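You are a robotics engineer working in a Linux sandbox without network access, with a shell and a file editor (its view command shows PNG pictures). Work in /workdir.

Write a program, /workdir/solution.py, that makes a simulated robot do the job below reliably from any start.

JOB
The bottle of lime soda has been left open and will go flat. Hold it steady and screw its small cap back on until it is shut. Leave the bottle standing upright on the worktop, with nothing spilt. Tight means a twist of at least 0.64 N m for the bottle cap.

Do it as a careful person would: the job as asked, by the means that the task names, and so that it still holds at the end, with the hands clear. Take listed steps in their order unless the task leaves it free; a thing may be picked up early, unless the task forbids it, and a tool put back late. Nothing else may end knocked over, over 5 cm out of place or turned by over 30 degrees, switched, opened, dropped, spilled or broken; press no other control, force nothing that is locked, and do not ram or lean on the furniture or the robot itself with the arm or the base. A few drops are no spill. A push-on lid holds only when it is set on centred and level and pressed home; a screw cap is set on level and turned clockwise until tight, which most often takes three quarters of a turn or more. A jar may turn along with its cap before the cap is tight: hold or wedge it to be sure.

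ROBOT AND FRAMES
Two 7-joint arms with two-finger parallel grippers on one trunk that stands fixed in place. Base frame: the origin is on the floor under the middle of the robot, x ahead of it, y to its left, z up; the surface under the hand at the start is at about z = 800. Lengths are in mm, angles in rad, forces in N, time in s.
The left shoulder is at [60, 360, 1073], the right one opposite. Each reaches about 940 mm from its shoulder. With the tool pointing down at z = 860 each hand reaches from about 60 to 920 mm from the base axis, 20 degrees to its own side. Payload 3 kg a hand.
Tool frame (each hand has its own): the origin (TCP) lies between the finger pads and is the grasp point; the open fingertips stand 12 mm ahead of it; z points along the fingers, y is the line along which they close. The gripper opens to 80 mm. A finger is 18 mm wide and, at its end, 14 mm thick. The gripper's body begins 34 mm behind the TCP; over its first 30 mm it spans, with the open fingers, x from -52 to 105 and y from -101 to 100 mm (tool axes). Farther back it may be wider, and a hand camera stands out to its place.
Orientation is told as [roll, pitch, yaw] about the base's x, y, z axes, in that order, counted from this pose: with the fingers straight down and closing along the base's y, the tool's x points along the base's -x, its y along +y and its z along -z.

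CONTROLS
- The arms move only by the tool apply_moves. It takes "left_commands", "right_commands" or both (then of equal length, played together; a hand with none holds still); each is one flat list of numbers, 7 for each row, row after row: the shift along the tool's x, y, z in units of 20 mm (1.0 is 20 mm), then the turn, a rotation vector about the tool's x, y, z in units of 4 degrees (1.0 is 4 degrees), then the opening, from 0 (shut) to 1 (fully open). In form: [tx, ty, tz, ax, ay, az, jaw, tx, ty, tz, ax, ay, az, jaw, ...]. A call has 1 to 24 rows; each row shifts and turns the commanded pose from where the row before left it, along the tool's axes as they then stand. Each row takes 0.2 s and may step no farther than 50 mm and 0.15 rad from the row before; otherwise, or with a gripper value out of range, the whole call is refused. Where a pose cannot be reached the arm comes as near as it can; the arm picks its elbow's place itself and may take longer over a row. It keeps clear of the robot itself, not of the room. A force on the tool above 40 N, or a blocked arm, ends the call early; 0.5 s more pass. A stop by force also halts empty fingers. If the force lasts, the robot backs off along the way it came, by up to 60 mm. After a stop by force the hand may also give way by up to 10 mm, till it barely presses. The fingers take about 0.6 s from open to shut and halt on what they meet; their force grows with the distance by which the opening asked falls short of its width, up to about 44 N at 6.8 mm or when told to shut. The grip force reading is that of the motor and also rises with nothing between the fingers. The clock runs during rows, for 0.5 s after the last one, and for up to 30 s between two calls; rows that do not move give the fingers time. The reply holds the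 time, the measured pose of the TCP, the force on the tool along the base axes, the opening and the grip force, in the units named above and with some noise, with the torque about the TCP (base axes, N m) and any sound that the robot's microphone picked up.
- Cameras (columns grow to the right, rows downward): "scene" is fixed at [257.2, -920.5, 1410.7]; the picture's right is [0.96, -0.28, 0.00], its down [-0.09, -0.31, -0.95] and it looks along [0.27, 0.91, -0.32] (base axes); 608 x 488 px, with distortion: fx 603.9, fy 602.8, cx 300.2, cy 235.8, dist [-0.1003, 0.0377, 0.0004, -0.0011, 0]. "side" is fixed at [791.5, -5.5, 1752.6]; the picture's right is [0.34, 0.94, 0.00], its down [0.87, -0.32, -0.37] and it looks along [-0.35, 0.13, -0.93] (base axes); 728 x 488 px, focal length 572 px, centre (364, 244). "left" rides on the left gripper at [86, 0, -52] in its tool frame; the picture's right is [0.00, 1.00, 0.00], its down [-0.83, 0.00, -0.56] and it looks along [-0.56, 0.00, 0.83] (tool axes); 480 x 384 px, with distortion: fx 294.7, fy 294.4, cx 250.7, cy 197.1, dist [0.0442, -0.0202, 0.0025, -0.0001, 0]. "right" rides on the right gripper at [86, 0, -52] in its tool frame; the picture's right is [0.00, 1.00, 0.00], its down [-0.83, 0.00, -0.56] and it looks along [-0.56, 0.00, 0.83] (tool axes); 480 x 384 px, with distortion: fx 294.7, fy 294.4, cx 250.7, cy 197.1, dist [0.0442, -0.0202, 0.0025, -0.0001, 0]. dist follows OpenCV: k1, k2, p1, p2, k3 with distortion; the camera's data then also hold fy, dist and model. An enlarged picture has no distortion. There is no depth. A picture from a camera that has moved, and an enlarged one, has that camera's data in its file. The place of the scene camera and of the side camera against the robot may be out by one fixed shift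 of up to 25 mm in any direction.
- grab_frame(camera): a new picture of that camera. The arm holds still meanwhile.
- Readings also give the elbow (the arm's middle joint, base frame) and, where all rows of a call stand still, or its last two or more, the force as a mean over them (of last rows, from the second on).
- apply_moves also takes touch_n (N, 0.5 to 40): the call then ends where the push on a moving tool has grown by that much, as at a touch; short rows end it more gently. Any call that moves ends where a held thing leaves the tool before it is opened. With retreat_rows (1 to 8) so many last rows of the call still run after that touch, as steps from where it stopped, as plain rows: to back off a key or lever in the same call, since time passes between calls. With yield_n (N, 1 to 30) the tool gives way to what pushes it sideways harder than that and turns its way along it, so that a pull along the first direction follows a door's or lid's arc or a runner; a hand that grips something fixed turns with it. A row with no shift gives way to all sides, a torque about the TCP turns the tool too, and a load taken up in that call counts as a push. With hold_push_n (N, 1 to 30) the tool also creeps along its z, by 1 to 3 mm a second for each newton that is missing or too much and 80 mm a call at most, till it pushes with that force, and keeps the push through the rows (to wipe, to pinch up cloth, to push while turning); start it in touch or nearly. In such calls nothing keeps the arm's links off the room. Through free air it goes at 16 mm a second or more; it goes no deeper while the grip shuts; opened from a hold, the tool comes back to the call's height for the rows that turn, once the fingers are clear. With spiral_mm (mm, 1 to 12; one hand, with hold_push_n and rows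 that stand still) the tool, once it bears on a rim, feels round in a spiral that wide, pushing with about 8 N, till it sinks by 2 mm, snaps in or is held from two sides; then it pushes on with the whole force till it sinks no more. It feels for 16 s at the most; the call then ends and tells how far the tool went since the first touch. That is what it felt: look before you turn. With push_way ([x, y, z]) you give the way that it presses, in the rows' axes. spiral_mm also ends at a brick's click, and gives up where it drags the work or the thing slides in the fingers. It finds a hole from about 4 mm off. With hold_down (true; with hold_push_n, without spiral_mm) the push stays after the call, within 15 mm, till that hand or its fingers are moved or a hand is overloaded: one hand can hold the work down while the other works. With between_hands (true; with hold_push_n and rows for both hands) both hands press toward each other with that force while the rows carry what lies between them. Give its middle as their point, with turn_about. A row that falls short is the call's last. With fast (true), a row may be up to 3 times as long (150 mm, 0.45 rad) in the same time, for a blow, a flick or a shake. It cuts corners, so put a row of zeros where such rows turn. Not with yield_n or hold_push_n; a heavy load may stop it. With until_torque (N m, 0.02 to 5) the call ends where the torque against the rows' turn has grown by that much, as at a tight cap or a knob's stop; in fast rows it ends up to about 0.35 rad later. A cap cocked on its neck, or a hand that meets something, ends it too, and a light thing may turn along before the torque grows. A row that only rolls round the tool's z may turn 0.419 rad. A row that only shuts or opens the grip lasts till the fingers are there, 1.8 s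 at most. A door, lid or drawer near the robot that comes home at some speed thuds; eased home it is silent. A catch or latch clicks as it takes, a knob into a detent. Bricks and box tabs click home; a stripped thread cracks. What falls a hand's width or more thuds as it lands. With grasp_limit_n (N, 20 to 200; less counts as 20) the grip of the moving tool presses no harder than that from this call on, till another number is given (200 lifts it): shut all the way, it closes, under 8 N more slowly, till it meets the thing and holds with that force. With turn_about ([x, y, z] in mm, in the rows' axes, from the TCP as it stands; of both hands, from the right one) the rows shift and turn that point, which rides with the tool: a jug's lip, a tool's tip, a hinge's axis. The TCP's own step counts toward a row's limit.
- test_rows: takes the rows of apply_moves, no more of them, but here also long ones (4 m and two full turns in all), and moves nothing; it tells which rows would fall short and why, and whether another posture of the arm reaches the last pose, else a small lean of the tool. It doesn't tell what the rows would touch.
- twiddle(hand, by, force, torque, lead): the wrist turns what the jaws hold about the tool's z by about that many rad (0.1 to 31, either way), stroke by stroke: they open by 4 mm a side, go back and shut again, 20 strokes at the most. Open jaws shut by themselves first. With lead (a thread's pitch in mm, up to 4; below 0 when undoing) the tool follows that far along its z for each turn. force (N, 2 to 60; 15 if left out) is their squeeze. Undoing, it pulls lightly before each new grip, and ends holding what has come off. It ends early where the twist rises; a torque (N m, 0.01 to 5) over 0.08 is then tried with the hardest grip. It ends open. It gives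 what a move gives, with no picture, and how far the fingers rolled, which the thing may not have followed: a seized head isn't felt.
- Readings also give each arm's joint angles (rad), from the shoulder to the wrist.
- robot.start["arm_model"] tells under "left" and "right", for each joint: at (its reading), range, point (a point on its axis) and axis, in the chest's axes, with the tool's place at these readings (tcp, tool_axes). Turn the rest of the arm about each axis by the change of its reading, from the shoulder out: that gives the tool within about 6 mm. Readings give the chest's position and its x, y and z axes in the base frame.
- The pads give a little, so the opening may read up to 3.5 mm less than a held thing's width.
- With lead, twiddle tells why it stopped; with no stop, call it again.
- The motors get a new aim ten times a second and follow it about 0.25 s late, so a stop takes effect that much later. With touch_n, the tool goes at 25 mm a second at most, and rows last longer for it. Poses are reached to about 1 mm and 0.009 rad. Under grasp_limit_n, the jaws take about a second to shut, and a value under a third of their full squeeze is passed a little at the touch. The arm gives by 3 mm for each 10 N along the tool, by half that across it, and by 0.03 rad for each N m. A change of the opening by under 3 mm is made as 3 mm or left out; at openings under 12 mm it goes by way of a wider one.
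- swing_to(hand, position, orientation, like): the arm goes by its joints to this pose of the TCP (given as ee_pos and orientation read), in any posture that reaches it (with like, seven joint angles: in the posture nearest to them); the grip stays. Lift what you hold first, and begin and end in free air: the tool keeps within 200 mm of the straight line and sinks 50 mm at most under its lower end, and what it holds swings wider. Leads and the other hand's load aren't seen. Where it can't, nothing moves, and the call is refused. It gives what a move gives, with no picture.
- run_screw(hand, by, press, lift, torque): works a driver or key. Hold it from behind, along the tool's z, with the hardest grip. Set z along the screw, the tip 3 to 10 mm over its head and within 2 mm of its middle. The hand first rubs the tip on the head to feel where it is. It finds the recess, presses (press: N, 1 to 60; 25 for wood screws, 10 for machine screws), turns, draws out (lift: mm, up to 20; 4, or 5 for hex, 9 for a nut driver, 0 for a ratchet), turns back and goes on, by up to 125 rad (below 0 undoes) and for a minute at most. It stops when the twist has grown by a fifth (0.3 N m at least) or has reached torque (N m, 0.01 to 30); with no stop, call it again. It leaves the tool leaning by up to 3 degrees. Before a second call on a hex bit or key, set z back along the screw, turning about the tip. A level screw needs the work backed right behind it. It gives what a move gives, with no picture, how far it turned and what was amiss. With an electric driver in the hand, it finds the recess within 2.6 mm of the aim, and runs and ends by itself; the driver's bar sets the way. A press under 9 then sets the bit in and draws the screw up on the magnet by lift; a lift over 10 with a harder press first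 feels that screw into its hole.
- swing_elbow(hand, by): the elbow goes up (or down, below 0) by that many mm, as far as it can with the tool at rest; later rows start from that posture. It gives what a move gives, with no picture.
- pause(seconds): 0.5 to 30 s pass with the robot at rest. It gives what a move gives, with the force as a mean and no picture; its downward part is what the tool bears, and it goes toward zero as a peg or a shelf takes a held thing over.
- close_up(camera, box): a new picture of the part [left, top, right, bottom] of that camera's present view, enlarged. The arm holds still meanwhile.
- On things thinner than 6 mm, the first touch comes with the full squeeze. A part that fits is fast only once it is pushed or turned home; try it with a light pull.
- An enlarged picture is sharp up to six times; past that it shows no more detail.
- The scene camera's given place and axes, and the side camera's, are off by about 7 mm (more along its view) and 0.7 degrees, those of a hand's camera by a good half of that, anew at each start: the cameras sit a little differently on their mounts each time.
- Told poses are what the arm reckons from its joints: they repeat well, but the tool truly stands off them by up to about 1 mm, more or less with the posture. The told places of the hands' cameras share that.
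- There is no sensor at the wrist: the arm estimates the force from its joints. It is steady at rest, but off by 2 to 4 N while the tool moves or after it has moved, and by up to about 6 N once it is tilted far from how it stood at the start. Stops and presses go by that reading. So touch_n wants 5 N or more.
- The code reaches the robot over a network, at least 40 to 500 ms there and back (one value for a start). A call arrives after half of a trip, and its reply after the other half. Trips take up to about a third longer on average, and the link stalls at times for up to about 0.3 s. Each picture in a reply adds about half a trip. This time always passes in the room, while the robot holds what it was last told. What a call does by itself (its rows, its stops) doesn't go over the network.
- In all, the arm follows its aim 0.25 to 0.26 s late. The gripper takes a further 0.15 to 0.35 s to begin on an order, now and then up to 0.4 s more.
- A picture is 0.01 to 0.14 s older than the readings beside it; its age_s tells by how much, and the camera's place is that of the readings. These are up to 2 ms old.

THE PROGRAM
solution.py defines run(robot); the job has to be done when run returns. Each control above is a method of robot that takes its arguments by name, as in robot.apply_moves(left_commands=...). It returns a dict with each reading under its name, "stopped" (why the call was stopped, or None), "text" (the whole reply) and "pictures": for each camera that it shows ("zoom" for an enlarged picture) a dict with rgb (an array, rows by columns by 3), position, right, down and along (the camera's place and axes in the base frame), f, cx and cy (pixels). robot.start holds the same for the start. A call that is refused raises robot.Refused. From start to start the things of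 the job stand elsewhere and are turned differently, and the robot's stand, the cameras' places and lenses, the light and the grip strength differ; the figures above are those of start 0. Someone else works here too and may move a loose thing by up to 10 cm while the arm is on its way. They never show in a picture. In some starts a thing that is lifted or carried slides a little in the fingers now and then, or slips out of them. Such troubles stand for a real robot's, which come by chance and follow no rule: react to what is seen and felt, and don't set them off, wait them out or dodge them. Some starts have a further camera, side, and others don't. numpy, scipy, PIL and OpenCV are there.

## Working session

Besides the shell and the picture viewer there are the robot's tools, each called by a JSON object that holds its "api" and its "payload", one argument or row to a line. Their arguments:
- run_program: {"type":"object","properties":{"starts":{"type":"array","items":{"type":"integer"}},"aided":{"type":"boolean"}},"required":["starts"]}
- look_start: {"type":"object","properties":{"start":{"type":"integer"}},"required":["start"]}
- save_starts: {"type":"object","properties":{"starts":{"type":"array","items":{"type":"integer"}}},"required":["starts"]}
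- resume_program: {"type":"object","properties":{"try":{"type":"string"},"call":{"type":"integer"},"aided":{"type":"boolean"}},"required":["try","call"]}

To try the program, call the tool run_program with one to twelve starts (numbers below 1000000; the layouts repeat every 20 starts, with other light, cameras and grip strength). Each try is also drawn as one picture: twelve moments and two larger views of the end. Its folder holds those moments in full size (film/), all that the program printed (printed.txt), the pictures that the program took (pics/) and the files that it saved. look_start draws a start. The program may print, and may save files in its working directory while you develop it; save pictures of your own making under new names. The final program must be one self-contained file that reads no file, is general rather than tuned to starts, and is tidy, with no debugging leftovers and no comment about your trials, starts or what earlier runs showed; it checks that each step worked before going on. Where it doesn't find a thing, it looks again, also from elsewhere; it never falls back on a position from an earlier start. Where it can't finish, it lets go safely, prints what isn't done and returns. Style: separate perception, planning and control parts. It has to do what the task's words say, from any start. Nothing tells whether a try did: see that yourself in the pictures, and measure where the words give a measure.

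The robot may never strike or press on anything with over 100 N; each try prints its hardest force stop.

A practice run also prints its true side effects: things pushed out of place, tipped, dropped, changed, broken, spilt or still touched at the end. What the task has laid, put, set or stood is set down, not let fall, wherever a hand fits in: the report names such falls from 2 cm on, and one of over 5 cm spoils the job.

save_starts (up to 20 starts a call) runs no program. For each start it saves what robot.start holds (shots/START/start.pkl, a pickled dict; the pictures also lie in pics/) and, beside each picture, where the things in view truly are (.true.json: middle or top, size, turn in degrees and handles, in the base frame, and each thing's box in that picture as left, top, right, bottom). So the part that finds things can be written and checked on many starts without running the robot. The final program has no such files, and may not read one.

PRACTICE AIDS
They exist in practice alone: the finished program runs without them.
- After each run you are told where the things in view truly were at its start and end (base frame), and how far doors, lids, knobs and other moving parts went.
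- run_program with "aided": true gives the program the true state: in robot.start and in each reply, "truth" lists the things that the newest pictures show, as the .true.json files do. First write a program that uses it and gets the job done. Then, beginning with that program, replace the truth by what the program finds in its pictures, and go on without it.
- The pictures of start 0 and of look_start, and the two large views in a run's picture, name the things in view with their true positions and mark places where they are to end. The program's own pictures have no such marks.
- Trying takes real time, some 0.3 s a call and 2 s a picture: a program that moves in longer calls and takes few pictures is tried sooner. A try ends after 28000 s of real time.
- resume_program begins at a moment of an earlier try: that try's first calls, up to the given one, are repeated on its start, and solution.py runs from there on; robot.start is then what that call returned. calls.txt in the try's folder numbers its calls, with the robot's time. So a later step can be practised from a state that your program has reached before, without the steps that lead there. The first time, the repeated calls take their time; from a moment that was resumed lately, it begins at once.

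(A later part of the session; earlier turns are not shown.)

```bash
cd /workdir; cat src/40_things*
```

```text
# ------------------------------------------------------------------ perception: the things

def finger_outline(width):
    """The edges of the white plates on the fingers at that opening, in the tool frame."""
    front, tip, heel = 9.0, 10.4, -5.2
    inner, outer, step, knee = width / 2 + np.array([9.1, 14.0, 7.7, 15.4])
    return Outline.join(*(edge for s in (-1.0, 1.0) for edge in (
        line_edge([front, s * inner, heel + 2], [front, s * inner, tip - 1.5], [0, s, 0], 14),
        line_edge([front, s * outer, heel + 2], [front, s * outer, tip - 3], [0, -s, 0], 10),
        line_edge([front, s * (inner + 1.2), tip], [front, s * (outer - 2), tip], [0, 0, -1], 6),
        line_edge([front - 2, s * step, heel], [3 - front, s * step, heel], [0, s, 0], 12),
        line_edge([front, s * (knee + 1), heel - 1.5], [front, s * (knee + 4.7), heel - 7], [0, -s, 0], 8))))


def cap_outline(eye):
    """The silhouette of a cap whose open edge is centred on the origin; eye is the camera in that frame."""
    half = np.arccos(min(CAP_RADIUS / max(np.hypot(eye[0], eye[1]), 1e-6), 1.0))
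    near = bearing(eye) + np.linspace(-1, 1, 24) * (half - 0.15)
    far = bearing(eye) + np.pi + np.linspace(-1, 1, 28) * (np.pi - half - 0.1)
    return Outline.join(arc_edge(CAP_RADIUS, 0.0, near, (-1.0, 0.5)),
                        arc_edge(CAP_CROWN_RADIUS, CAP_CROWN_HEIGHT, far, (-1.0, -0.5)),
                        flank_edges(CAP_RADIUS, 3.0, 12.0, eye, 6))


def ring_outline(eye, whole):
    """The edges of the neck's ring, seen from above; unless whole, only the half that a cap over it leaves."""
    near = bearing(eye) + np.linspace(-1.3, 1.3, 24)
    parts = [arc_edge(RING_OUTER, RING_LOW, near, (-1.0, 0.5)), arc_edge(RING_INNER, RING_TOP, near, (1.0, 0.0))]
    if whole:
        parts.append(arc_edge(RING_OUTER, RING_TOP, bearing(eye) + np.linspace(1.6, 2 * np.pi - 1.6, 28), (-1, -0.5)))
    return Outline.join(*parts)


def label_outline(eye):
    """The edges of the label's purple bands and of its white middle, for a bottle whose foot is at the origin."""
    near = bearing(eye) + np.linspace(-1.1, 1.1, 13)
    parts = [flank_edges(LABEL_RADIUS, LABEL_BANDS[0][1] + 4, LABEL_BANDS[1][0] - 4, eye, 10),
             flank_edges(LABEL_RADIUS, LABEL_BANDS[0][0] + 3, LABEL_BANDS[0][1] - 3, eye, 4, PURPLE)]
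    for low, high in LABEL_BANDS:
        parts += [arc_edge(LABEL_RADIUS, low, near, (0.0, 1.0), PURPLE),
                  arc_edge(LABEL_RADIUS, high, near, (0.0, -1.0), PURPLE)]
    return Outline.join(*parts)


def fit_mount_error(view, width):
    """The shift and turn by which a camera sits off from the view's pose, judged by the open fingers in it."""
    fingers = finger_outline(width)

    def shape(error):
        spin = Rotation.from_rotvec(error[3:] @ view.axes).as_matrix()
        seen_tcp = view.position + spin @ (view.tcp - view.position - error[:3] @ view.axes)
        return fingers.placed(seen_tcp, spin @ view.tool)

    return fit_outline(view, shape, np.zeros(6), [3.0, 3.0, 4.0, 0.008, 0.008, 0.012], 12.0)


def fit_upright(view, outline, place, rise, reach):
    """Fits the place of an upright round thing, given as outline(eye); its height may be off by about rise."""
    return fit_outline(view, lambda at: outline(view.position - at).placed(at), place, [reach, reach, rise], reach)


def fit_neck(view, foot, whole=False):
    return fit_upright(view, lambda eye: ring_outline(eye, whole), foot, 0.02, 6.0)


def fit_capped_neck(view, foot):
    """Fits x and y of the neck, and the height of the cap's open edge over the bottle's foot."""
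    def shape(values):
        neck = np.array([values[0], values[1], foot[2]])
        edge = neck + values[2] * UP
        ring = arc_edge(RING_OUTER, RING_LOW, bearing(view.position - neck) + np.linspace(-1.2, 1.2, 30), (-1.0, 0.5))
        return Outline.join(ring.placed(neck), cap_outline(view.position - edge).placed(edge))

    fits = [fit_outline(view, shape, [foot[0], foot[1], height], [6.0, 6.0, 2.0], 8.0)
            for height in (CAP_SHUT, CAP_SEATED)]
    return max(fits, key=lambda fit: fit.support)


@dataclass
class LooseCap:
    """A cap on the worktop: the place under its middle, and the way that its closed end faces."""
    place: np.ndarray
    crown: np.ndarray

    @property
    def is_flat(self):
        return abs(self.crown[2]) > 0.5

    @property
    def is_upright(self):
        return self.crown[2] > 0.5

    @property
    def middle(self):
        return self.place + (CAP_HEIGHT / 2 if self.is_flat else CAP_RADIUS) * UP

    def facing(self, eye):
        """The same cap, taken to have its closed end toward the eye."""
        return LooseCap(self.place, self.crown * np.copysign(1.0, self.crown @ (eye - self.middle)))

    def frame(self):
        """The middle of its open edge, and its axes."""
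        across = np.array([0.0, 1.0, 0.0]) if self.is_flat else np.cross(UP, self.crown)
        own = np.column_stack([np.cross(across, self.crown), across, self.crown])
        return self.middle - CAP_HEIGHT / 2 * self.crown, own

    def points(self, margin=0.0):
        edge, own = self.frame()
        return cylinder_points(-margin * UP, CAP_RADIUS + margin, CAP_HEIGHT + 2 * margin) @ own.T + edge


def fit_loose_cap(view, guess, reach):
    """Fits a LooseCap to its silhouette, which doesn't tell its ends apart: they stay as in the guess."""
    seen = guess.facing(view.position)

    def cap_of(values):
        return LooseCap(at_height(values, guess.place[2]), turn(UP, values[2]) @ seen.crown)

    def shape(values):
        edge, own = cap_of(values).frame()
        return cap_outline((view.position - edge) @ own).placed(edge, own)

    fit = fit_outline(view, shape, [guess.place[0], guess.place[1], 0.0], [reach, reach, 0.3], reach)
    cap = cap_of(fit.values)
    return Fit(LooseCap(cap.place, cap.crown * (seen.crown @ guess.crown)), fit.support)


def with_ends_told(view, cap):
    """The cap the right way round: its open end shows as a bright rim round a darker hollow."""
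    seen = cap.facing(view.position)
    edge, own = seen.frame()

    def brightness(radii):
        angles = np.linspace(0, 2 * np.pi, 36)
        rings = [arc_edge(radius, CAP_HEIGHT, angles, (0, 0)).placed(edge, own) for radius in radii]
        return np.array([sample(view.channels, ring.channel, view.project(ring.points)) for ring in rings])

    rim, inside = brightness((13.5, 14.2, 14.9)).max(axis=0), brightness((5.0, 8.0, 11.0)).mean(axis=0)
    print("hollow %.2f" % np.mean(inside / rim), "cos %.2f" % (seen.crown @ unit(view.position - seen.middle)))  # dbg
    return LooseCap(cap.place, -seen.crown) if np.mean(inside / rim) < 0.88 else seen


@dataclass
class HeldCap:
    """Where the middle of a held cap's open edge lies in the tool frame, and its tilt about the line of the grip."""
    x: float
    y: float
    z: float
    tilt: float

    def edge(self, tcp, axes):
        return tcp + axes @ [self.x, self.y, self.z]

    def axes(self, axes):
        return axes @ turn([0.0, 1.0, 0.0], self.tilt) @ FINGERS_DOWN

    def pose_at(self, edge, heading):
        """The tool's pose that holds the cap level there."""
        axes = from_above(heading) @ turn([0.0, 1.0, 0.0], -self.tilt)
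        return edge - axes @ [self.x, self.y, self.z], axes


def fit_held_cap(view):
    def shape(values):
        cap = HeldCap(*values)
        edge, own = cap.edge(view.tcp, view.tool), cap.axes(view.tool)
        return cap_outline((view.position - edge) @ own).placed(edge, own)

    return fit_outline(view, shape, [0.0, 0.0, CAP_BELOW, 0.0], [3.0, 1.0, 2.0, 0.1], 6.0)


@dataclass
class HeldBottle:
    """A bottle in a level hand, in the tool frame: the point that it swings about, and the middle of its ring."""
    pivot: np.ndarray
    ring: np.ndarray

    @property
    def axis(self):
        return unit(self.ring - self.pivot)

    @property
    def length(self):
        return np.linalg.norm(self.ring - self.pivot)


def fit_held_bottle(view, held):
    """Fits the middle of the ring, for a bottle that may have slid down in the fingers and swung between them."""
    def shape(ring):
        own = levelling(view.tool @ unit(ring - held.pivot)).T
        foot = view.tcp + view.tool @ ring - RING_TOP * own[:, 2]
        return ring_outline((view.position - foot) @ own, True).placed(foot, own)

    fits = []
    for slide in (0.0, 7.0, 14.0):
        fits.append(fit_outline(view, shape, held.ring - slide * held.axis, [5.0, 5.0, 5.0], 10.0))
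        if fits[-1].support > 0.8:
            break
    return max(fits, key=lambda fit: fit.support)


def spot_bottle(view):
    """The foot of the place on the worktop that best explains the purple in a picture, or None."""
    purple = view.channels[PURPLE]
    rows, columns = np.nonzero(ndimage.binary_opening(purple > np.median(purple) + 25.0, np.ones((2, 2))))
    feet = []
    for index in np.linspace(0, len(rows) - 1, min(len(rows), 60)).astype(int):
        point = view.on_level((columns[index], rows[index]), WORKTOP + np.mean(LABEL_BANDS[0]))
        if point is not None:
            facing = bearing(point - view.position)
            feet += [at_height(point + LABEL_RADIUS * way(facing + side), WORKTOP) for side in (-0.8, 0.0, 0.8)]
    if not feet:
        return None
    feet = np.array(feet)
    toward = np.arctan2(*(view.position - feet)[:, 1::-1].T)[:, None] + np.linspace(-1.0, 1.0, 7)
    wall = feet[:, None] + LABEL_RADIUS * np.stack([np.cos(toward), np.sin(toward), 0 * toward], axis=-1)

    def purple_at(z):
        pixels = view.project(wall + z * UP)
        values = sample(view.channels, np.full(len(feet), PURPLE), pixels) - np.median(purple)
        return np.mean(np.clip(values / 40.0, 0.0, 1.0) * view.shows(pixels), axis=1)

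    lower, upper = (purple_at(np.mean(band)) for band in LABEL_BANDS)
    score = lower + 0.7 * upper - purple_at(np.mean(LABEL_BANDS) + 4.0) - purple_at(LABEL_BANDS[0][0] - 14.0)
    return feet[np.argmax(score)] if score.max() > 0.45 else None


def silhouette(view, points, grow=0):
    """A mask of the pixels within the points' convex hull."""
    mask = np.zeros(view.rgb.shape[:2], np.uint8)
    pixels = view.project(points)
    pixels = pixels[np.all(np.abs(pixels) < 5000, axis=1)].astype(np.int32)
    if len(pixels) > 2:
        cv2.fillConvexPoly(mask, cv2.convexHull(pixels), 1)
    return cv2.dilate(mask, np.ones((2 * grow + 1, 2 * grow + 1), np.uint8)) > 0


def cylinder_points(foot, radius, height):
    rim = arc_edge(radius, 0.0, np.linspace(0, 2 * np.pi, 24, endpoint=False), (0, 0)).points + foot
    return np.concatenate([rim, rim + height * UP])


def bottle_mask(view, foot):
    return silhouette(view, np.concatenate([cylinder_points(foot, BOTTLE_RADIUS + 4, 165.0),
                                            cylinder_points(foot, RING_OUTER + 4, BOTTLE_HEIGHT)]), 5)


def finger_mask(view):
    """A mask of the pixels that the hand's own open fingers take up."""
    corners = np.array([[x, y, z] for x in (-12, 12) for y, z in ((37, 14), (57, 14), (37, -30), (80, -30))], float)
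    return np.any([silhouette(view, corners * [1, s, 1] @ view.tool.T + view.tcp, 7) for s in (-1, 1)], axis=0)


def cap_guesses(view, blob, pixel):
    """The caps that would look most like a blob round that pixel, one flat and some on their sides, and how like."""
    scored = []
    for crown in [UP] + [way(heading) for heading in np.radians(np.arange(0.0, 180.0, 15.0))]:
        middle = view.on_level(pixel, LooseCap(WORKTOP * UP, crown).middle[2])
        if middle is None or np.linalg.norm(middle - view.position) > 1000.0:
            return [], 0.0
        cap = LooseCap(at_height(middle, WORKTOP), crown)
        expected = silhouette(view, cap.points())
        scored.append((np.sum(expected & blob) / np.sum(expected | blob), cap))
    scored[1:] = sorted(scored[1:], key=lambda entry: -entry[0])[:4]
    return [cap for _, cap in scored], max(overlap for overlap, _ in scored)


def spot_caps(view, hidden):
    """For each white blob of about the cap's size, the likeliest first, the guesses of how the cap lies there."""
    white = cv2.GaussianBlur(view.channels[WHITE], (0, 0), 1.0)
    ground = float(np.percentile(white, 35))
    found = []
    for threshold in (ground + 30.0, ground + 60.0, ground + 100.0):
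        _, labels, stats, middles = cv2.connectedComponentsWithStats((white > threshold).astype(np.uint8))
        areas = stats[:, cv2.CC_STAT_AREA]
        for index in np.flatnonzero((areas >= 40) & (areas < 3000)):
            blob = labels == index
            colour = view.rgb[blob].mean(axis=0)
            if colour.min() > 0.68 * colour.max() and hidden[blob].mean() < 0.6:
                found.append(cap_guesses(view, blob, middles[index]))
    spots = []
    for guesses, overlap in sorted(found, key=lambda entry: -entry[1]):
        if overlap > 0.58 and all(apart(guesses[0].place, other[0].place) > CAP_RADIUS for other in spots):
            spots.append(guesses)
    return spots


def busy_pixels(view, valid):
    """A mask of what is not bare worktop: brighter, coloured, or with fine edges as clear glass has."""
    soft = cv2.GaussianBlur(view.rgb, (0, 0), 1.5)
    shade = soft.mean(axis=2)
    ground = np.median(soft[valid & (shade <= np.percentile(shade[valid], 70))], axis=0)
    tone = np.log((soft + 0.5 * ground + 8.0) / (1.5 * ground + 8.0))
    unlike = (tone.mean(axis=2) > 0.75) | (np.ptp(tone, axis=2) > 0.35)
    grey = np.log(view.rgb.mean(axis=2) + 0.5 * ground.mean() + 5.0)
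    detail = cv2.GaussianBlur(grey, (0, 0), 0.9) - cv2.GaussianBlur(grey, (0, 0), 1.8)
    energy = np.sqrt(cv2.GaussianBlur(detail ** 2, (0, 0), 2.5))
    grain, marbling = 1.75 * np.median(energy[valid & ~unlike]), 0.013
    edgy = (energy > np.hypot(grain, marbling)) & valid
    span = 2 * int(0.05 * view.focal[0]) + 1
    disc = cv2.getStructuringElement(cv2.MORPH_ELLIPSE, (span, span))
    padded = np.pad(edgy.astype(np.uint8), span)
    return unlike | (cv2.morphologyEx(padded, cv2.MORPH_CLOSE, disc)[span:-span, span:-span] > 0)


class WorktopMap:
    """Where the worktop is bare and where something stands on it, the bottle and the cap aside."""
    CELL = 5.0
    CORNER = np.array([300.0, -700.0])
    SHAPE = (180, 280)

    def __init__(self, views, bottle, cap):
        cells = np.stack(np.indices(self.SHAPE), axis=-1) * self.CELL + self.CORNER
        cells = np.concatenate([cells, np.full(self.SHAPE + (1,), WORKTOP)], axis=-1)
        seen, busy = np.zeros(self.SHAPE), np.zeros(self.SHAPE)
        for view in views:
            valid = ~finger_mask(view) & ~bottle_mask(view, bottle)
            pixels = view.project(cells)
            column, row = np.moveaxis(np.clip(np.round(pixels), 0, view.size - 1).astype(int), -1, 0)
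            usable = view.shows(pixels, 8) & valid[row, column]
            seen += usable
            busy += usable & busy_pixels(view, valid)[row, column]
        taken = ndimage.binary_opening(busy > 0.55 * seen)
        if cap is not None:
            taken &= apart(cells, cap.place) > 45.0
        bare = ~taken & ((seen > 0) | (apart(cells, bottle) < 130.0))
        labels, _ = ndimage.label(ndimage.binary_opening(bare, iterations=2))
        bare = labels == np.argmax(np.bincount(labels[labels > 0], minlength=2))
        hull = np.zeros(self.SHAPE, np.uint8)
        cv2.fillConvexPoly(hull, cv2.convexHull(np.argwhere(bare & (seen > 0))[:, ::-1].astype(np.int32)), 1)
        behind_edge = np.maximum.accumulate(hull, axis=0) > 0
        things = taken & ndimage.binary_erosion(behind_edge, iterations=5, border_value=1)
        self._room = ndimage.distance_transform_edt(bare & behind_edge) * self.CELL
        self._gap = ndimage.distance_transform_edt(~things) * self.CELL

    def _read(self, table, places):
        index = (np.asarray(places, float)[..., :2] - self.CORNER) / self.CELL
        return ndimage.map_coordinates(table, np.moveaxis(np.atleast_2d(index), -1, 0), order=1, mode="nearest")

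    def room(self, places):
        """The radius of bare worktop around each place."""
        return self._read(self._room, places)

    def gap(self, places):
        """The distance from each place to the nearest thing on the worktop."""
        return self._read(self._gap, places)
```

```bash
cd /workdir; cat src/50_plan*
```

```text
# ------------------------------------------------------------------ planning

TRAVEL_HEIGHT = WORKTOP + 420.0     # for the TCP; clear of all that stands on the worktop
THING_HEIGHT = 100.0                # taken for every thing on the map
HOLD_HEIGHT, CARRY_HEIGHT = 88.0, 138.0     # where the bottle is gripped: below the turning hand, or above things
BOTTLE_AHEAD = 4.0                  # of the TCP, so that the bottle clears the palm
SIDE_STANDOFF = 160.0               # where the approach to the bottle begins
CARRY_LEG = 22.0                    # so short that a bottle whose foot drags all the way still doesn't topple
NECK_HOVER = BOTTLE_HEIGHT + 50.0
TIPPING_LEANS = ((-0.82, 0.58), (-0.82, 0.2), (-0.45, 0.58))    # any farther and the hand meets the worktop
SIDE_POSTURE = np.array([-0.66, 0.77, 0.91, 2.33, 2.43, 0.99, -0.27])
TOP_POSTURE = np.array([0.3, 0.4, 0.0, 1.5, 0.0, 1.25, 0.0])

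# Centres and radii of balls that cover the palm, the open fingers, the wrist and the camera, in the tool frame.
HAND_BALLS = np.array([[0, y, -67, 33] for y in (-70, -35, 0, 35, 70)]
                      + [[0, s * y, z, 14] for s in (-1, 1) for y, z in ((47, 0), (54, -22))]
                      + [[0, 0, -120, 46], [0, 0, -190, 56]]
                      + [[86, 0, -52, 26], [48, 0, -75, 22], [-24, 0, -66, 30]], float)


class ArmModel:
    """An arm's joints as the robot tells them: where they put the tool, and which posture reaches a pose."""

    def __init__(self, start, name):
        model = start["arm_model"][name]
        chest, frame = np.array(start["chest position"]), np.array(start["chest axes"])
        self.rest = np.array(model["at"])
        self.low, self.high = np.array(model["range"]).T
        self.low[3] = 0.7           # a straighter elbow gains no reach and controls badly
        self.high[2] = 1.4          # with the upper arm rolled farther, the shoulder may flip over on the way down
        self.points = np.array(model["point"]) @ frame + chest
        self.directions = unit(np.array(model["axis"]) @ frame)
        self.tcp = np.array(model["tcp"]) @ frame + chest
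        self.axes = Rotation.from_matrix((np.array(model["tool_axes"]) @ frame).T).as_matrix()
        self.shoulder = self.points[0]
        self.side = np.sign(self.shoulder[1])
        self.roll_sense = np.sign(self.directions[6] @ self.axes[:, 2])

    def forward(self, joints):
        """The TCP, the tool's axes, and a point on and the direction of each joint's axis."""
        rotation, shift, points, directions = np.eye(3), np.zeros(3), [], []
        for point, direction, angle in zip(self.points, self.directions, joints - self.rest):
            points.append(rotation @ point + shift)
            directions.append(rotation @ direction)
            rotation = rotation @ turn(direction, angle)
            shift = points[-1] - rotation @ point
        return rotation @ self.tcp + shift, rotation @ self.axes, np.array(points), np.array(directions)

    def solve(self, place, axes, joints):
        """A posture near the given one that reaches the pose, or None."""
        for _ in range(40):
            tcp, now, points, directions = self.forward(joints)
            miss = np.concatenate([(place - tcp) / 300.0, Rotation.from_matrix(axes @ now.T).as_rotvec()])
            if np.linalg.norm(miss) < 2e-3:
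                return joints
            jacobian = np.vstack([np.cross(directions, tcp - points).T / 300.0, directions.T])
            step = jacobian.T @ np.linalg.solve(jacobian @ jacobian.T + 1e-3 * np.eye(6), miss)
            joints = np.clip(joints + step * min(1.0, 0.5 / np.abs(step).max()), self.low + 0.08, self.high - 0.08)
        return None

    def follow(self, poses, kind):
        """The postures along poses, the first of the same kind as the given posture; None if one is out of reach."""
        swing = bearing(poses[0][0] - self.shoulder) - bearing(self.forward(kind)[0] - self.shoulder)
        postures = [kind + np.eye(7)[0] * swing * self.directions[0][2]]
        for place, axes in poses:
            postures.append(self.solve(place, axes, postures[-1]))
            if postures[-1] is None:
                return None
        return postures[1:]

    def raised(self, joints):
        """The posture at the travel height over that one's pose, drawn in if the arm is too short; or None."""
        place, axes = self.forward(joints)[:2]
        inward = unit(at_height(self.shoulder - place, 0.0))
        for back in (0.0, 40.0, 80.0, 120.0, 160.0):
            posture = self.solve(at_height(place, TRAVEL_HEIGHT) + back * inward, axes, joints)
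            if posture is not None and posture[3] > self.low[3] + 0.2:
                return posture
        return None

    def strain(self, joints):
        """A cost that grows as joints come near their limits."""
        return 60.0 * np.exp(-np.minimum(joints - self.low, self.high - joints) / 0.2).sum()

    def balls(self, joints):
        """Rows of centre and radius of balls that cover the hand, the wrist and the forearm."""
        tcp, axes, points, _ = self.forward(joints)
        forearm = np.column_stack([np.linspace(points[3], points[4], 5), [75, 62, 62, 68, 72]])
        return np.concatenate([hand_balls(tcp, axes), forearm])


@dataclass
class Scene:
    """The bottle's foot, the cap where it was last seen lying (None once it is on the neck), and the map."""
    bottle: np.ndarray
    cap: LooseCap
    ground: WorktopMap


@dataclass
class Grasp:
    """An arm, its tool's heading and lean, the postures at the grasp and high over its approach, and the cost."""
    arm: ArmModel
    heading: float
    lean: float
    joints: np.ndarray
    entry: np.ndarray
    cost: float


def hand_balls(tcp, axes):
    return np.column_stack([HAND_BALLS[:, :3] @ axes.T + tcp, HAND_BALLS[:, 3]])


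def bottle_balls(foot):
    return np.array([[*(foot + z * UP), r] for z, r in ((30, 35), (60, 35), (90, 35), (120, 35), (150, 35), (195, 24))])


def clearance(balls, others):
    between = np.linalg.norm(balls[:, None, :3] - others[None, :, :3], axis=-1)
    return np.min(between - balls[:, None, 3] - others[None, :, 3], initial=np.inf)


def crowding(balls, ground):
    """A cost for how far the balls reach into the space of the things on the map."""
    above = np.maximum(balls[:, 2] - WORKTOP - THING_HEIGHT, 0.0)
    radius = np.sqrt(np.maximum(balls[:, 3] ** 2 - above ** 2, 0.0))
    return 4.0 * np.max(np.maximum(radius + 30.0 - ground.gap(balls), 0.0) * (radius > 0))


def cheapest(options):
    return min((option for option in options if option is not None), key=lambda option: option.cost, default=None)


def side_pose(bottle, height, heading, back=0.0):
    return bottle + height * UP - (back + BOTTLE_AHEAD) * way(heading), from_side(heading)


def top_pose(cap, heading, lean, back=0.0):
    axes = from_above(heading, lean)
    return cap.place + (CAP_BELOW + 3.5 * abs(np.sin(lean))) * UP - back * axes[:, 2], axes


def plan_side_grasps(arm, bottle, height, ground):
    """The ways to grip the bottle from the side at that height, the cheapest first."""
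    grasps = []
    for slant in np.radians(np.arange(-20.0, 61.0, 10.0)):
        heading = bearing(bottle - arm.shoulder) - arm.side * slant
        poses = [side_pose(bottle, height, heading, back) for back in (0.0, SIDE_STANDOFF / 2, SIDE_STANDOFF)]
        entry, tightest = ((at_height(poses[-1][0], z), poses[-1][1]) for z in (TRAVEL_HEIGHT, arm.shoulder[2]))
        postures = arm.follow(poses + [entry], SIDE_POSTURE)
        if postures is not None and arm.solve(*tightest, postures[-1]) is not None:
            balls = np.concatenate([arm.balls(joints) for joints in postures[:-1]])
            if np.min(balls[:, 2] - balls[:, 3]) > WORKTOP + 20.0:
                cost = max(map(arm.strain, postures)) + crowding(balls, ground) + 20.0 * abs(slant - 0.3)
                grasps.append(Grasp(arm, heading, 0.0, postures[0], postures[-1], cost))
    return sorted(grasps, key=lambda grasp: grasp.cost)


def grip_headings(arm, cap, span):
    """The headings within that span of the arm's own from which the fingers close squarely on the cap."""
    ahead = bearing(cap.place - arm.shoulder)
    quarters = wrapped(bearing(cap.crown) - ahead + np.pi / 2 * np.arange(4))
    slants = np.radians(np.arange(-90.0, 91.0, 15.0)) if cap.is_flat else quarters
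    return ahead + slants[np.abs(slants) <= span]


def plan_top_grasp(arm, cap, headings, lean, obstacles, ground):
    """The cheapest way to grip the cap from those headings, with that lean, clear of the obstacles; or None."""
    grasps = []
    for heading in headings:
        poses = [top_pose(cap, heading, lean, back) for back in (0.0, 60.0, 120.0, 190.0, 250.0)]
        balls = np.concatenate([hand_balls(*pose) for pose in poses])
        room, slant = clearance(balls, obstacles), wrapped(heading - bearing(cap.place - arm.shoulder))
        if room > 15.0:
            cost = 2.0 * max(50.0 - room, 0.0) + 0.5 * crowding(balls, ground) + 10.0 * abs(slant)
            grasps.append((cost, heading, poses))
    for cost, heading, poses in sorted(grasps, key=lambda grasp: grasp[0])[:3]:
        postures = arm.follow(poses, TOP_POSTURE)
        entry = None if postures is None else arm.raised(postures[-1])
        if entry is not None and clearance(arm.balls(postures[0]), obstacles) > 15.0:
            return Grasp(arm, heading, lean, postures[0], entry, cost + arm.strain(postures[-1]) / 2)
    return None


def plan_pick(arm, scene, obstacles, lean=0.0):
    """The cheapest way to grip the cap with that lean, or None."""
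    headings = grip_headings(arm, scene.cap, 1.6 if lean == 0.0 else 0.8)
    return plan_top_grasp(arm, scene.cap, headings, lean, obstacles, scene.ground)


@dataclass
class Capping:
    """How one hand holds the bottle and the other gets at the cap, on the worktop or on the neck."""
    hold: Grasp
    pick: Grasp
    cost: float


def plan_capping(holder, turner, bottle, scene):
    """How to cap the bottle if it stood at that place, or None."""
    heading = bearing(bottle - turner.shoulder)
    over = turner.follow([(bottle + NECK_HOVER * UP, from_above(heading))], TOP_POSTURE)
    entry = None if over is None else turner.raised(over[0])
    if entry is None:
        return None
    plans = []
    for hold in plan_side_grasps(holder, bottle, HOLD_HEIGHT, scene.ground)[:4]:
        balls, cost = holder.balls(hold.joints), hold.cost + turner.strain(over[0])
        if scene.cap is None:
            return Capping(hold, Grasp(turner, heading, 0.0, over[0], entry, 0.0), cost)
        pick = plan_pick(turner, scene, np.concatenate([balls, bottle_balls(bottle)]))
        if pick is not None:
            plans.append(Capping(hold, pick, cost + pick.cost))
    return cheapest(plans)


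def pairings(arms, scene):
    """Both ways to cast the arms as holder and turner; first the one whose turner is nearer to the cap."""
    cap = scene.bottle if scene.cap is None else scene.cap.place
    return sorted([arms, arms[::-1]], key=lambda pair: apart(pair[1].shoulder, cap))


def plan_in_place(arms, scene):
    """The best way to cap the bottle where it stands, or None."""
    return cheapest(plan_capping(holder, turner, scene.bottle, scene) for holder, turner in pairings(arms, scene))


@dataclass
class Carry:
    """How the bottle is gripped for carrying, and the places and headings that it goes through."""
    grasp: Grasp
    stations: list
    cost: float


def bottle_route(start, end, scene):
    """The middle place of the best way for the bottle, straight or with one bend, and that way's cost."""
    offsets = np.arange(-160.0, 161.0, 20.0)
    bends = (start + end) / 2 + np.stack(np.meshgrid(offsets, offsets, [0.0]), axis=-1).reshape(-1, 3)
    ways = np.concatenate([np.linspace(start, bends, 12), np.linspace(bends, end, 12)])
    room = scene.ground.room(ways)
    if scene.cap is not None:
        room = np.minimum(room, apart(ways, scene.cap.place) - CAP_RADIUS)
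    wanted = np.minimum(BOTTLE_RADIUS + 30.0, room[0] + 0.3 * apart(ways, start))
    costs = 0.3 * (apart(start, bends) + apart(bends, end)) + 8.0 * np.max(np.maximum(wanted - room, 0.0), axis=0)
    costs += 0.02 * apart(bends, (start + end) / 2)
    return bends[np.argmin(costs)], costs.min()


def plan_carry(arm, grasps, end, scene):
    """How an arm that has these ways to grip the bottle brings it to the end place, or None."""
    arrivals = plan_side_grasps(arm, end, CARRY_HEIGHT, scene.ground) if grasps else []
    if not arrivals:
        return None
    grasp, arrival = grasps[0], arrivals[0]
    bend, cost = bottle_route(scene.bottle, end, scene)
    places = [place for a, b in ((scene.bottle, bend), (bend, end))
              for place in np.linspace(a, b, int(apart(a, b) / CARRY_LEG) + 2)[1:]]
    stations = list(zip(places, np.linspace(grasp.heading, arrival.heading, len(places) + 1)[1:]))
    postures = arm.follow([side_pose(place, CARRY_HEIGHT, heading) for place, heading in stations], grasp.joints)
    if postures is None:
        return None
    cost += grasp.cost + 0.5 * arrival.cost + max(crowding(arm.balls(joints), scene.ground) for joints in postures)
    return Carry(grasp, stations, cost)


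def best_places(cost_of, count):
    """Up to so many places on the worktop, well apart, the cheapest first."""
    across, along = np.arange(450.0, 900.0, 20.0), np.arange(-400.0, 401.0, 20.0)
    places = np.stack(np.meshgrid(across, along, [WORKTOP]), axis=-1).reshape(-1, 3)
    costs = cost_of(places)
    for _ in range(count):
        if np.isfinite(costs.min()):
            place = places[np.argmin(costs)]
            costs[apart(places, place) < 45.0] = np.inf
            yield place


def shortfall(value, wanted):
    return np.maximum(wanted - value, 0.0)


def standing_cost(places, scene):
    """A cost for bringing the bottle to each place, infinite where it has no room to stand."""
    room = scene.ground.room(places) - BOTTLE_RADIUS
    return np.where(room < 18.0, np.inf, 0.3 * apart(places, scene.bottle) + 3.0 * shortfall(room, 50.0))


def plan_new_place(holder, turner, scene):
    """The carry to the place where the bottle is best capped, at the cost of both; None if there is no such place."""
    def rough_cost(places):
        beside = np.inf if scene.cap is None else holder.side * (places[:, 1] - scene.cap.place[1])
        return (standing_cost(places, scene) + 2.0 * shortfall(beside, 150.0)
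                + 2.0 * shortfall(700.0, apart(places, turner.shoulder))
                + 1.0 * shortfall(760.0, apart(places, holder.shoulder)))

    grasps = {arm: plan_side_grasps(arm, scene.bottle, CARRY_HEIGHT, scene.ground) for arm in (holder, turner)}
    carries = []
    for place in best_places(rough_cost, 12):
        capping = plan_capping(holder, turner, place, scene)
        carry = capping and cheapest(plan_carry(arm, grasps[arm], place, scene) for arm in grasps)
        if carry:
            carry.cost += capping.cost
            carries.append(carry)
        if len(carries) == 4:
            break
    return cheapest(carries)


def plan_better_place(arms, plan, scene):
    """A carry for the bottle if there is no plan for it where it stands, or a poor one and a better place."""
    if plan and plan.cost < 80.0:
        return None
    carries = (plan_new_place(holder, turner, scene) for holder, turner in pairings(arms, scene))
    carry = next(filter(None, carries), None)
    return carry if carry and (plan is None or carry.cost < plan.cost) else None


def cap_is_ready(arms, scene):
    """Whether the cap is on the neck, or lies open end down where a hand can come straight down on it."""
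    no_obstacles = np.empty((0, 4))
    return scene.cap is None or (scene.cap.is_upright and any(plan_pick(arm, scene, no_obstacles) for arm in arms))


@dataclass
class Tipping:
    """A grasp from above, and the backward and the forward lean between which the hand swings the cap."""
    grasp: Grasp
    leans: tuple
    cost: float


def plan_tipping_by(arm, heading, scene):
    """The best way for that arm to tip the cap over from that heading, or None."""
    cap, obstacles, plans = scene.cap, bottle_balls(scene.bottle), []
    grasp = plan_top_grasp(arm, cap, [heading], 0.0, obstacles, scene.ground)
    if grasp is None:
        return None
    for leans in TIPPING_LEANS[:1] if cap.is_flat else TIPPING_LEANS:
        postures = arm.follow([top_pose(cap, heading, lean) for lean in np.linspace(*leans, 5)[::-1]], grasp.joints)
        if postures is not None:
            balls = np.concatenate([arm.balls(joints) for joints in postures])
            if clearance(balls, obstacles) > 20.0 and crowding(balls, scene.ground) < 60.0:
                cost = grasp.cost + max(map(arm.strain, postures)) - 40.0 * (leans[1] - leans[0])
                plans.append(Tipping(grasp, leans, cost))
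    return cheapest(plans)


def plan_tipping(arms, scene):
    """How to tip a cap over where it lies: from its crown onto its side, or from its side onto its edge; or None."""
    cap = scene.cap
    return cheapest(plan_tipping_by(arm, heading, scene) for arm in arms for heading in grip_headings(arm, cap, 1.8)
                    if not cap.is_upright and (cap.is_flat or abs(cap.crown @ way(heading)) > 0.9))


def cap_places(arm, near, scene):
    """Places with room all round for the cap, near the given one, in the arm's easy reach and on its side."""
    def cost(places):
        room = scene.ground.room(places)
        return (0.3 * apart(places, near) + 2.0 * shortfall(630.0, apart(places, arm.shoulder))
                + 5.0 * shortfall(room, 100.0) + 50.0 * shortfall(room, 45.0)
                + 1.0 * shortfall(scene.ground.gap(places), 170.0)
                + 2.0 * shortfall(arm.side * (places[:, 1] - scene.bottle[1]), 260.0))

    return list(best_places(cost, 6))


@dataclass
class Fetch:
    """A grasp of the cap, and the place and the heading at which the hand sets it down."""
    grasp: Grasp
    place: np.ndarray
    heading: float


def plan_fetch(arms, scene):
    """How to bring the cap to where it is ready or can be tipped, leaning no more than need be; or None."""
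    obstacles = bottle_balls(scene.bottle)
    picks = (plan_pick(arm, scene, obstacles, lean) for lean in (0.0, 0.3, 0.55) for _, arm in pairings(arms, scene))
    for grasp in filter(None, picks):
        for place in cap_places(grasp.arm, scene.cap.place, scene):
            for spin in (0.0,) if scene.cap.is_flat else (0.0, 0.5, -0.5, 1.0, -1.0):
                then = Scene(scene.bottle, LooseCap(place, turn(UP, spin) @ scene.cap.crown), scene.ground)
                heading = grasp.heading + spin
                if (plan_top_grasp(grasp.arm, then.cap, [heading], grasp.lean, obstacles, scene.ground)
                        and (cap_is_ready(arms, then) or plan_tipping(arms, then))):
                    return Fetch(grasp, place, heading)
    return None


def plan_clearing(arms, scene):
    """A carry that takes the bottle farther from the cap, so that a hand has room there; or None."""
    wanted = apart(scene.bottle, scene.cap.place) + 130.0

    def cost(places):
        return standing_cost(places, scene) + 3.0 * shortfall(apart(places, scene.cap.place), wanted)

    grasps = {arm: plan_side_grasps(arm, scene.bottle, CARRY_HEIGHT, scene.ground) for arm in arms}
    carries = (cheapest(plan_carry(arm, grasps[arm], place, scene) for arm in arms) for place in best_places(cost, 8))
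    return next(filter(None, carries), None) if wanted < 500.0 else None


def low_way_is_clear(tcp, axes, place, end_axes, scene):
    """Whether a hand can go level to a place without meeting the bottle or coming nearer to other things."""
    shift, spin = at_height(place - tcp, 0.0), Rotation.from_matrix(end_axes @ axes.T).as_rotvec()
    stations = [hand_balls(tcp + part * shift, Rotation.from_rotvec(part * spin).as_matrix() @ axes)
                for part in np.linspace(0.0, 1.0, 10)]
    balls = np.concatenate(stations)
    return (clearance(balls, bottle_balls(scene.bottle)) > 15.0
            and crowding(balls, scene.ground) <= max(crowding(stations[end], scene.ground) for end in (0, -1)))
```

```bash
cd /workdir; cat src/60_control*; sed -n 1,200p src/70_job*
```

```text
# ------------------------------------------------------------------ control

class Setback(Exception):
    """A step did not work out; the hands stand back and the job is taken up afresh."""


class Impasse(Exception):
    """The job can't be finished, and no further attempt would help."""


class Hand:
    """One arm with its gripper and its camera. Both hands share the newest readings."""

    def __init__(self, robot, readings, name):
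        self.robot, self.readings, self.name = robot, readings, name
        self.arm = ArmModel(readings, name)
        self.opening = 1.0
        self.picture = readings["pictures"][name]
        self.mount, self.mount_support = Mount.as_told(self.picture, self.place, self.axes), 0.0

    def reading(self, what):
        return np.array(self.readings[f"{self.name}_{what}"], float)

    @property
    def place(self):
        return self.reading("ee_pos")

    @property
    def axes(self):
        return axes_of(self.reading("orientation"))

    @property
    def joints(self):
        return self.reading("joint angles")

    @property
    def width(self):
        return float(self.reading("grip_width"))

    @property
    def heading(self):
        """Where the camera looks, for a hand whose fingers point down."""
        return bearing(-self.axes[:, 0])

    @property
    def is_level(self):
        return abs(self.axes[2, 2]) < 0.5

    @property
    def is_high(self):
        return self.place[2] > TRAVEL_HEIGHT - 40.0

    def roll_room(self, sense):
        """How far the wrist can still roll about the tool's z: clockwise (1) or backward (-1)."""
        return abs((self.arm.high if sense * self.arm.roll_sense > 0 else self.arm.low)[6] - self.joints[6])

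    def call(self, control, **arguments):
        try:
            reply = getattr(self.robot, control)(**arguments)
        except self.robot.Refused as refusal:
            raise Setback(f"{control} was refused: {refusal}") from None
        self.readings.update(reply)
        return reply

    def view_of(self, picture):
        return View(picture, self.mount, self.place, self.axes)

    def settle(self):
        """Lets the arm come to rest, so that its readings tell where the camera is."""
        self.call("pause", seconds=0.5)

    def whole_view(self):
        """A view of all that the camera sees; the open fingers in it tell how the camera truly sits."""
        self.settle()
        picture = self.call("grab_frame", camera=self.name)["pictures"][self.name]
        fit = fit_mount_error(self.view_of(picture), self.width)
        if fit.support > max(self.mount_support + 0.05, 0.5):
            self.mount, self.mount_support = self.mount.corrected(fit.values), fit.support
        return self.view_of(picture)

    def part_view(self, box):
        reply = self.call("close_up", camera=self.name, box=[float(side) for side in box])
        return self.view_of(reply["pictures"]["zoom"])

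    def close_up(self, points, zoom=6.0):
        """A view that takes in the points, enlarged by that much at the most."""
        self.settle()
        view = self.view_of(self.picture)
        pixels = view.project(points)
        low, high = pixels.min(axis=0), pixels.max(axis=0)
        half = view.size * np.clip(np.max((high - low + 8.0) / view.size), 1.0 / zoom, 1.0) / 2
        middle = np.clip((low + high) / 2, half, view.size - half)
        return self.part_view([*(middle - half), *(middle + half)])

    def play(self, steps, **options):
        """Plays steps (a shift and a turn in the tool's axes each); gives the reason of a stop, or None."""
        rows = [[*(shift / 20.0), *(np.degrees(spin) / 4.0), self.opening] for shift, spin in steps]
        for first in range(0, len(rows), 24):
            commands = [float(value) for row in rows[first:first + 24] for value in row]
            stop = self.call("apply_moves", **{f"{self.name}_commands": commands}, **options)["stopped"]
            if stop:
                return stop
        return None

    def steps_to(self, place, axes, stride):
        """Equal steps to a pose. A turn smaller than the wrist's own play is left out: it would only overshoot."""
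        shift = (place - self.place) @ self.axes
        spin = Rotation.from_matrix(self.axes.T @ axes).as_rotvec()
        spin *= np.linalg.norm(spin) > 0.012
        count = max(1, int(np.ceil(max(np.linalg.norm(shift), 280.0 * np.linalg.norm(spin)) / stride)))
        return [(shift @ Rotation.from_rotvec(spin * index / count).as_matrix() / count, spin / count)
                for index in range(count)]

    def is_at(self, place, axes, within):
        angle = Rotation.from_matrix(self.axes.T @ axes).magnitude()
        return np.linalg.norm(place - self.place) < within and angle < max(0.015, 0.01 * within)

    def move(self, place, axes=None, stride=35.0, within=3.0):
        """Goes straight to a pose through free air."""
        axes = self.axes if axes is None else axes
        for _ in range(4):
            if self.is_at(place, axes, within):
                return
            stop = self.play(self.steps_to(place, axes, stride))
            if stop:
                raise Setback(f"the {self.name} hand was {stop}")
            if not self.is_at(place, axes, 15.0):
                break
        if not self.is_at(place, axes, within + 3.0):
            raise Setback(f"the {self.name} hand fell short of its aim")

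    def feel(self, place, axes=None, stride=3.0, force=6.0):
        """Goes gently toward a pose, and tells whether it met something on the way."""
        stop = self.play(self.steps_to(place, self.axes if axes is None else axes, stride), touch_n=force)
        if stop and "as much as was asked" not in stop:
            raise Setback(f"the {self.name} hand was {stop}")
        return bool(stop)

    def lower_onto(self, z):
        """Lowers what is held until it bears on something, at about the TCP's height z or above."""
        for _ in range(3):
            before = self.place[2]
            touched = self.feel(at_height(self.place, z - 3.0))
            if not touched or self.place[2] < z + 1.0 or self.place[2] > before - 1.0:
                return

    def draw_back(self):
        """Goes above the bottle's height: a level hand straight up, another one back along its fingers."""
        out = UP if self.is_level else -self.axes[:, 2]
        self.move(self.place + out / out[2] * max(WORKTOP + NECK_HOVER - self.place[2], 0.0), stride=25.0, within=10.0)

    def rise(self):
        """Goes up to the travel height; it draws in, if it has to, only once it is above the bottle."""
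        if not self.is_high:
            self.draw_back()
            posture = self.arm.raised(self.joints)
            aim = self.place if posture is None else self.arm.forward(posture)[0]
            self.move(at_height(aim, TRAVEL_HEIGHT), within=15.0)

    def swing(self, posture):
        """Rises, and goes by its joints to a posture in free air."""
        self.rise()
        place, axes = self.arm.forward(posture)[:2]
        stop = self.call("swing_to", hand=self.name, position=place.tolist(), orientation=orientation_of(axes),
                         like=posture.tolist())["stopped"]
        if stop:
            raise Setback(f"the {self.name} hand's swing was {stop}")

    def wait_at(self, x, y, heading=0.0):
        """Goes with the fingers down to a place high over the worktop; y and heading count toward its own side."""
        pose = np.array([x, self.arm.side * y, TRAVEL_HEIGHT]), from_above(self.arm.side * heading)
        if not self.is_at(*pose, 10.0):
            self.swing(self.arm.follow([pose], TOP_POSTURE)[0])

    def grip(self, opening, force=200.0):
        """Opens or shuts the fingers, and waits for them."""
        self.opening = opening
        self.play([(np.zeros(3), np.zeros(3))], grasp_limit_n=force)
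        self.play([(np.zeros(3), np.zeros(3))])

    def roll(self, angle, stride, centre=None, lead=0.0, **options):
        """Turns clockwise about the tool's z, or the upright through a centre, and sinks by the lead for each turn.

        Gives the reason of a stop, or None.
        """
        axis = UP if centre is None else -UP @ self.axes
        offset = np.zeros(3) if centre is None else (centre - self.place) @ self.axes
        count = max(1, int(np.ceil(abs(angle) / stride)))
        part = angle / count
        shift = offset - turn(axis, part) @ offset + axis * lead * part / (2 * np.pi)
        return self.play([(shift, axis * part)] * count, **options)
# ------------------------------------------------------------------ the job: looking

LOOKOUTS = ((560.0, 230.0, 0.0), (470.0, 330.0, -0.6), (600.0, 200.0, 0.6), (400.0, 200.0, 0.0), (680.0, 260.0, -0.3))
PARKING = (420.0, 440.0)
TILES = ((0, 0, 260, 208), (220, 0, 480, 208), (0, 176, 260, 384), (220, 176, 480, 384))
MOVED = 25.0            # a thing found farther than this from its place calls for a new plan


def on_worktop(place):
    """A measured place, put on the worktop unless it is farther from it than measuring errs."""
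    return at_height(place, WORKTOP) if abs(place[2] - WORKTOP) < 3.0 else place


def measure_bottle(hand, guess, reach):
    view = hand.close_up(cylinder_points(guess + 75.0 * UP, BOTTLE_RADIUS + reach, 70.0))
    return fit_upright(view, label_outline, guess, 3.0, reach)


def view_neck(hand, bottle):
    return hand.close_up(cylinder_points(bottle + RING_LOW * UP, CAP_RADIUS + 10.0, 32.0))


def tell_ends(hand, cap):
    """The cap the right way round, from a view that it fills, so that the exposure suits it."""
    view = hand.close_up(cap.points(2.0), zoom=16.0)
    return with_ends_told(view, fit_loose_cap(view, cap, 4.0).values)


def find_bottle(views):
    """The bottle's foot and whether the cap is on its neck, from the whole views and closer looks; or None."""
    guesses = {hand: spot_bottle(view) for hand, view in views.items()}
    fits = {hand: measure_bottle(hand, guess, 20.0) for hand, guess in guesses.items() if guess is not None}
    for hand in sorted(fits, key=lambda hand: -fits[hand].support):
        if fits[hand].support > 0.4:
            foot = at_height(fits[hand].values, WORKTOP)
            view = view_neck(hand, foot)
            bare, capped = fit_neck(view, foot, whole=True), fit_capped_neck(view, foot)
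            print("neck %.2f %.2f %.2f" % (fits[hand].support, bare.support, capped.support))  # dbg
            if max(bare.support, capped.support) > 0.6:
                return foot, capped.support > bare.support
    return None


def find_cap(views, bottle):
    """The loose cap, from the hands' whole views and closer looks; or None.

    The ends of a cap on its side don't show well from above, so they are not told apart here.
    """
    looks = [(hand, hand.close_up(guesses[0].points(14.0)), guesses) for hand, view in views.items()
             for guesses in spot_caps(view, finger_mask(view) | bottle_mask(view, bottle))[:3]]
    fits = [(fit_loose_cap(view, guesses[0], 12.0), hand) for hand, view, guesses in looks]
    if all(fit.support < 0.88 for fit, _ in fits):
        fits += [(fit_loose_cap(view, guess, 12.0), hand) for hand, view, guesses in looks for guess in guesses[1:]]
    fit, hand = max(fits, key=lambda entry: entry[0].support, default=(None, None))
    if fit is None or fit.support < 0.7:
        return None
    print("cap %.2f" % fit.support, end=" ")  # dbg
    return tell_ends(hand, fit.values) if fit.values.is_flat else fit.values


def survey(hands):
    """Looks over the worktop, from more places if need be, until it has found the bottle and the cap."""
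    tiles, found = [], None
    for lookout in LOOKOUTS:
        for hand in sorted(hands, key=lambda hand: hand.arm.side * hand.place[1]):
            hand.wait_at(*lookout)
        views = {hand: hand.whole_view() for hand in hands}
        tiles += [hand.part_view(box) for hand in hands for box in TILES]
        found = find_bottle(views) or found
        if found:
            bottle, capped = found
            cap = None if capped else find_cap(views, bottle)
            if capped or cap is not None:
                return Scene(bottle, cap, WorktopMap(tiles, bottle, cap))
    raise Impasse("the cap is nowhere to be seen" if found else "no upright bottle is to be seen")


# ------------------------------------------------------------------ the job: the bottle

BOTTLE_GRIP = 24.0      # a harder squeeze digs into the thin wall
BOTTLE_LIFT = 10.0


def look_at_bottle(hand, scene):
    fit = measure_bottle(hand, scene.bottle, 15.0)
    if fit.support < 0.5 or apart(fit.values, scene.bottle) > MOVED:
        raise Setback("the bottle doesn't stand where it did")
    scene.bottle = on_worktop(fit.values)


def approach_bottle(hand, height, heading, scene):
    """Brings the open fingers round the bottle from the side, looking as it goes."""
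    for back in (SIDE_STANDOFF, 105.0, 55.0) if hand.is_high else (55.0,):
        hand.move(*side_pose(scene.bottle, height, heading, back))
        look_at_bottle(hand, scene)
    hand.move(*side_pose(scene.bottle, height, heading, 55.0), within=1.5)
    hand.move(*side_pose(scene.bottle, height, heading), stride=12.0, within=1.0)


def grip_bottle(hand, height, heading, scene):
    """Grips the bottle that stands between the open fingers, from that heading."""
    hand.move(*side_pose(scene.bottle, height, heading), stride=12.0, within=1.0)
    hand.grip(0.0, BOTTLE_GRIP)
    if abs(hand.width - 2 * BOTTLE_RADIUS + 6.0) > 6.0:
        raise Setback("the bottle is not between the fingers")


def release_bottle(hand):
    """Opens the fingers. If one of them hangs on, the hand must stay: it would drag the bottle along."""
    for _ in range(4):
        hand.grip(1.0)
        if hand.width > 78.8:
            return
    raise Impasse("a finger doesn't come free of the bottle")


def hold_bottle(hand, grasp, scene):
    """Grips the bottle across two facets, where it is narrowest and doesn't turn in the fingers.

    Trial grips from three headings tell where they lie. The hand then turns back to its heading with the bottle.
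    """
    hand.swing(grasp.entry)
    approach_bottle(hand, HOLD_HEIGHT, grasp.heading, scene)
    phases, widths = np.radians([0.0, -120.0, 120.0]), []
    for phase in phases:
        grip_bottle(hand, HOLD_HEIGHT, grasp.heading + phase / BOTTLE_FACETS, scene)
        widths.append(hand.width)
        release_bottle(hand)
    narrowest = np.angle(-np.exp(1j * phases) @ widths) / BOTTLE_FACETS
    grip_bottle(hand, HOLD_HEIGHT, grasp.heading + narrowest + 0.03, scene)
    hand.move(*side_pose(scene.bottle, HOLD_HEIGHT, grasp.heading), stride=10.0, within=1.0)
    print("facets", widths, "%.0f" % np.degrees(narrowest), hand.width)  # dbg


class Load:
    """The bottle in a hand that carries it, watched through that hand's camera."""

    def __init__(self, hand, scene):
        self.hand = hand
        fit = fit_upright(self.view(), lambda eye: ring_outline(eye, True), scene.bottle, 3.0, 8.0)
        if fit.support < 0.5:
            raise Setback("the gripped bottle's neck doesn't show")
        points = np.array([at_height(fit.values, hand.place[2]), fit.values + RING_TOP * UP])
        self.first = self.now = HeldBottle(*(points - hand.place) @ hand.axes)

    def view(self):
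        return self.hand.close_up(cylinder_points(self.hand.place + 25.0 * UP, 30.0, 45.0))

    def has_slid(self):
        """Looks at the bottle; one that doesn't show counts as slid."""
        fit = fit_held_bottle(self.view(), self.now)
        if fit.support > 0.5:
            self.now = HeldBottle(self.first.pivot, fit.values)
        moved = self.now.ring - self.first.ring  # dbg
        if fit.support < 0.7 or np.linalg.norm(moved) > 1.5: print("load", moved, "%.2f" % fit.support)  # dbg
        return fit.support <= 0.5 or np.linalg.norm(self.now.ring - self.first.ring) > 3.0

    def pose(self):
        """The middle of the bottle's foot, and its axis."""
        axis = self.hand.axes @ self.now.axis
        below = CARRY_HEIGHT + self.first.length - self.now.length
        return self.hand.place + BOTTLE_AHEAD * self.hand.axes[:, 2] - below * axis, axis


def stand_bottle(hand, load, scene):
    """Sets the carried bottle upright if it has swung, lowers it onto the worktop and opens the fingers."""
    for _ in range(3):
        foot, axis = load.pose()
        if np.linalg.norm(np.cross(axis, UP)) < 0.035:
            break
        spin = levelling(axis)
        hand.move(at_height(foot, scene.bottle[2] + 5.0) + spin @ (hand.place - foot), spin @ hand.axes, stride=6.0)
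        load.has_slid()
    foot = load.pose()[0]
    hand.lower_onto(hand.place[2] - max(foot[2] - scene.bottle[2], 0.0))
    scene.bottle = at_height(foot, scene.bottle[2])
    release_bottle(hand)


def carry_bottle(hand, carry, scene):
    """Carries the bottle just above the worktop, leg by leg. If it slides, it is stood down and gripped anew."""
    hand.swing(carry.grasp.entry)
    stations, heading = list(carry.stations), carry.grasp.heading
    for _ in range(6):
        approach_bottle(hand, CARRY_HEIGHT, heading, scene)
        grip_bottle(hand, CARRY_HEIGHT, heading, scene)
        load = Load(hand, scene)
        try:
            hand.move(hand.place + BOTTLE_LIFT * UP, stride=3.0, within=1.5)
            while not load.has_slid() and stations:
                place, heading = stations.pop(0)
                foot = at_height(place, scene.bottle[2] + BOTTLE_LIFT)
                hand.move(*side_pose(foot, CARRY_HEIGHT, heading), stride=8.0)
        finally:
            stand_bottle(hand, load, scene)
        if not stations:
            leave_bottle(hand, scene)
            return
        back_off(hand, scene)
    raise Setback("the bottle keeps sliding in the fingers")
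```

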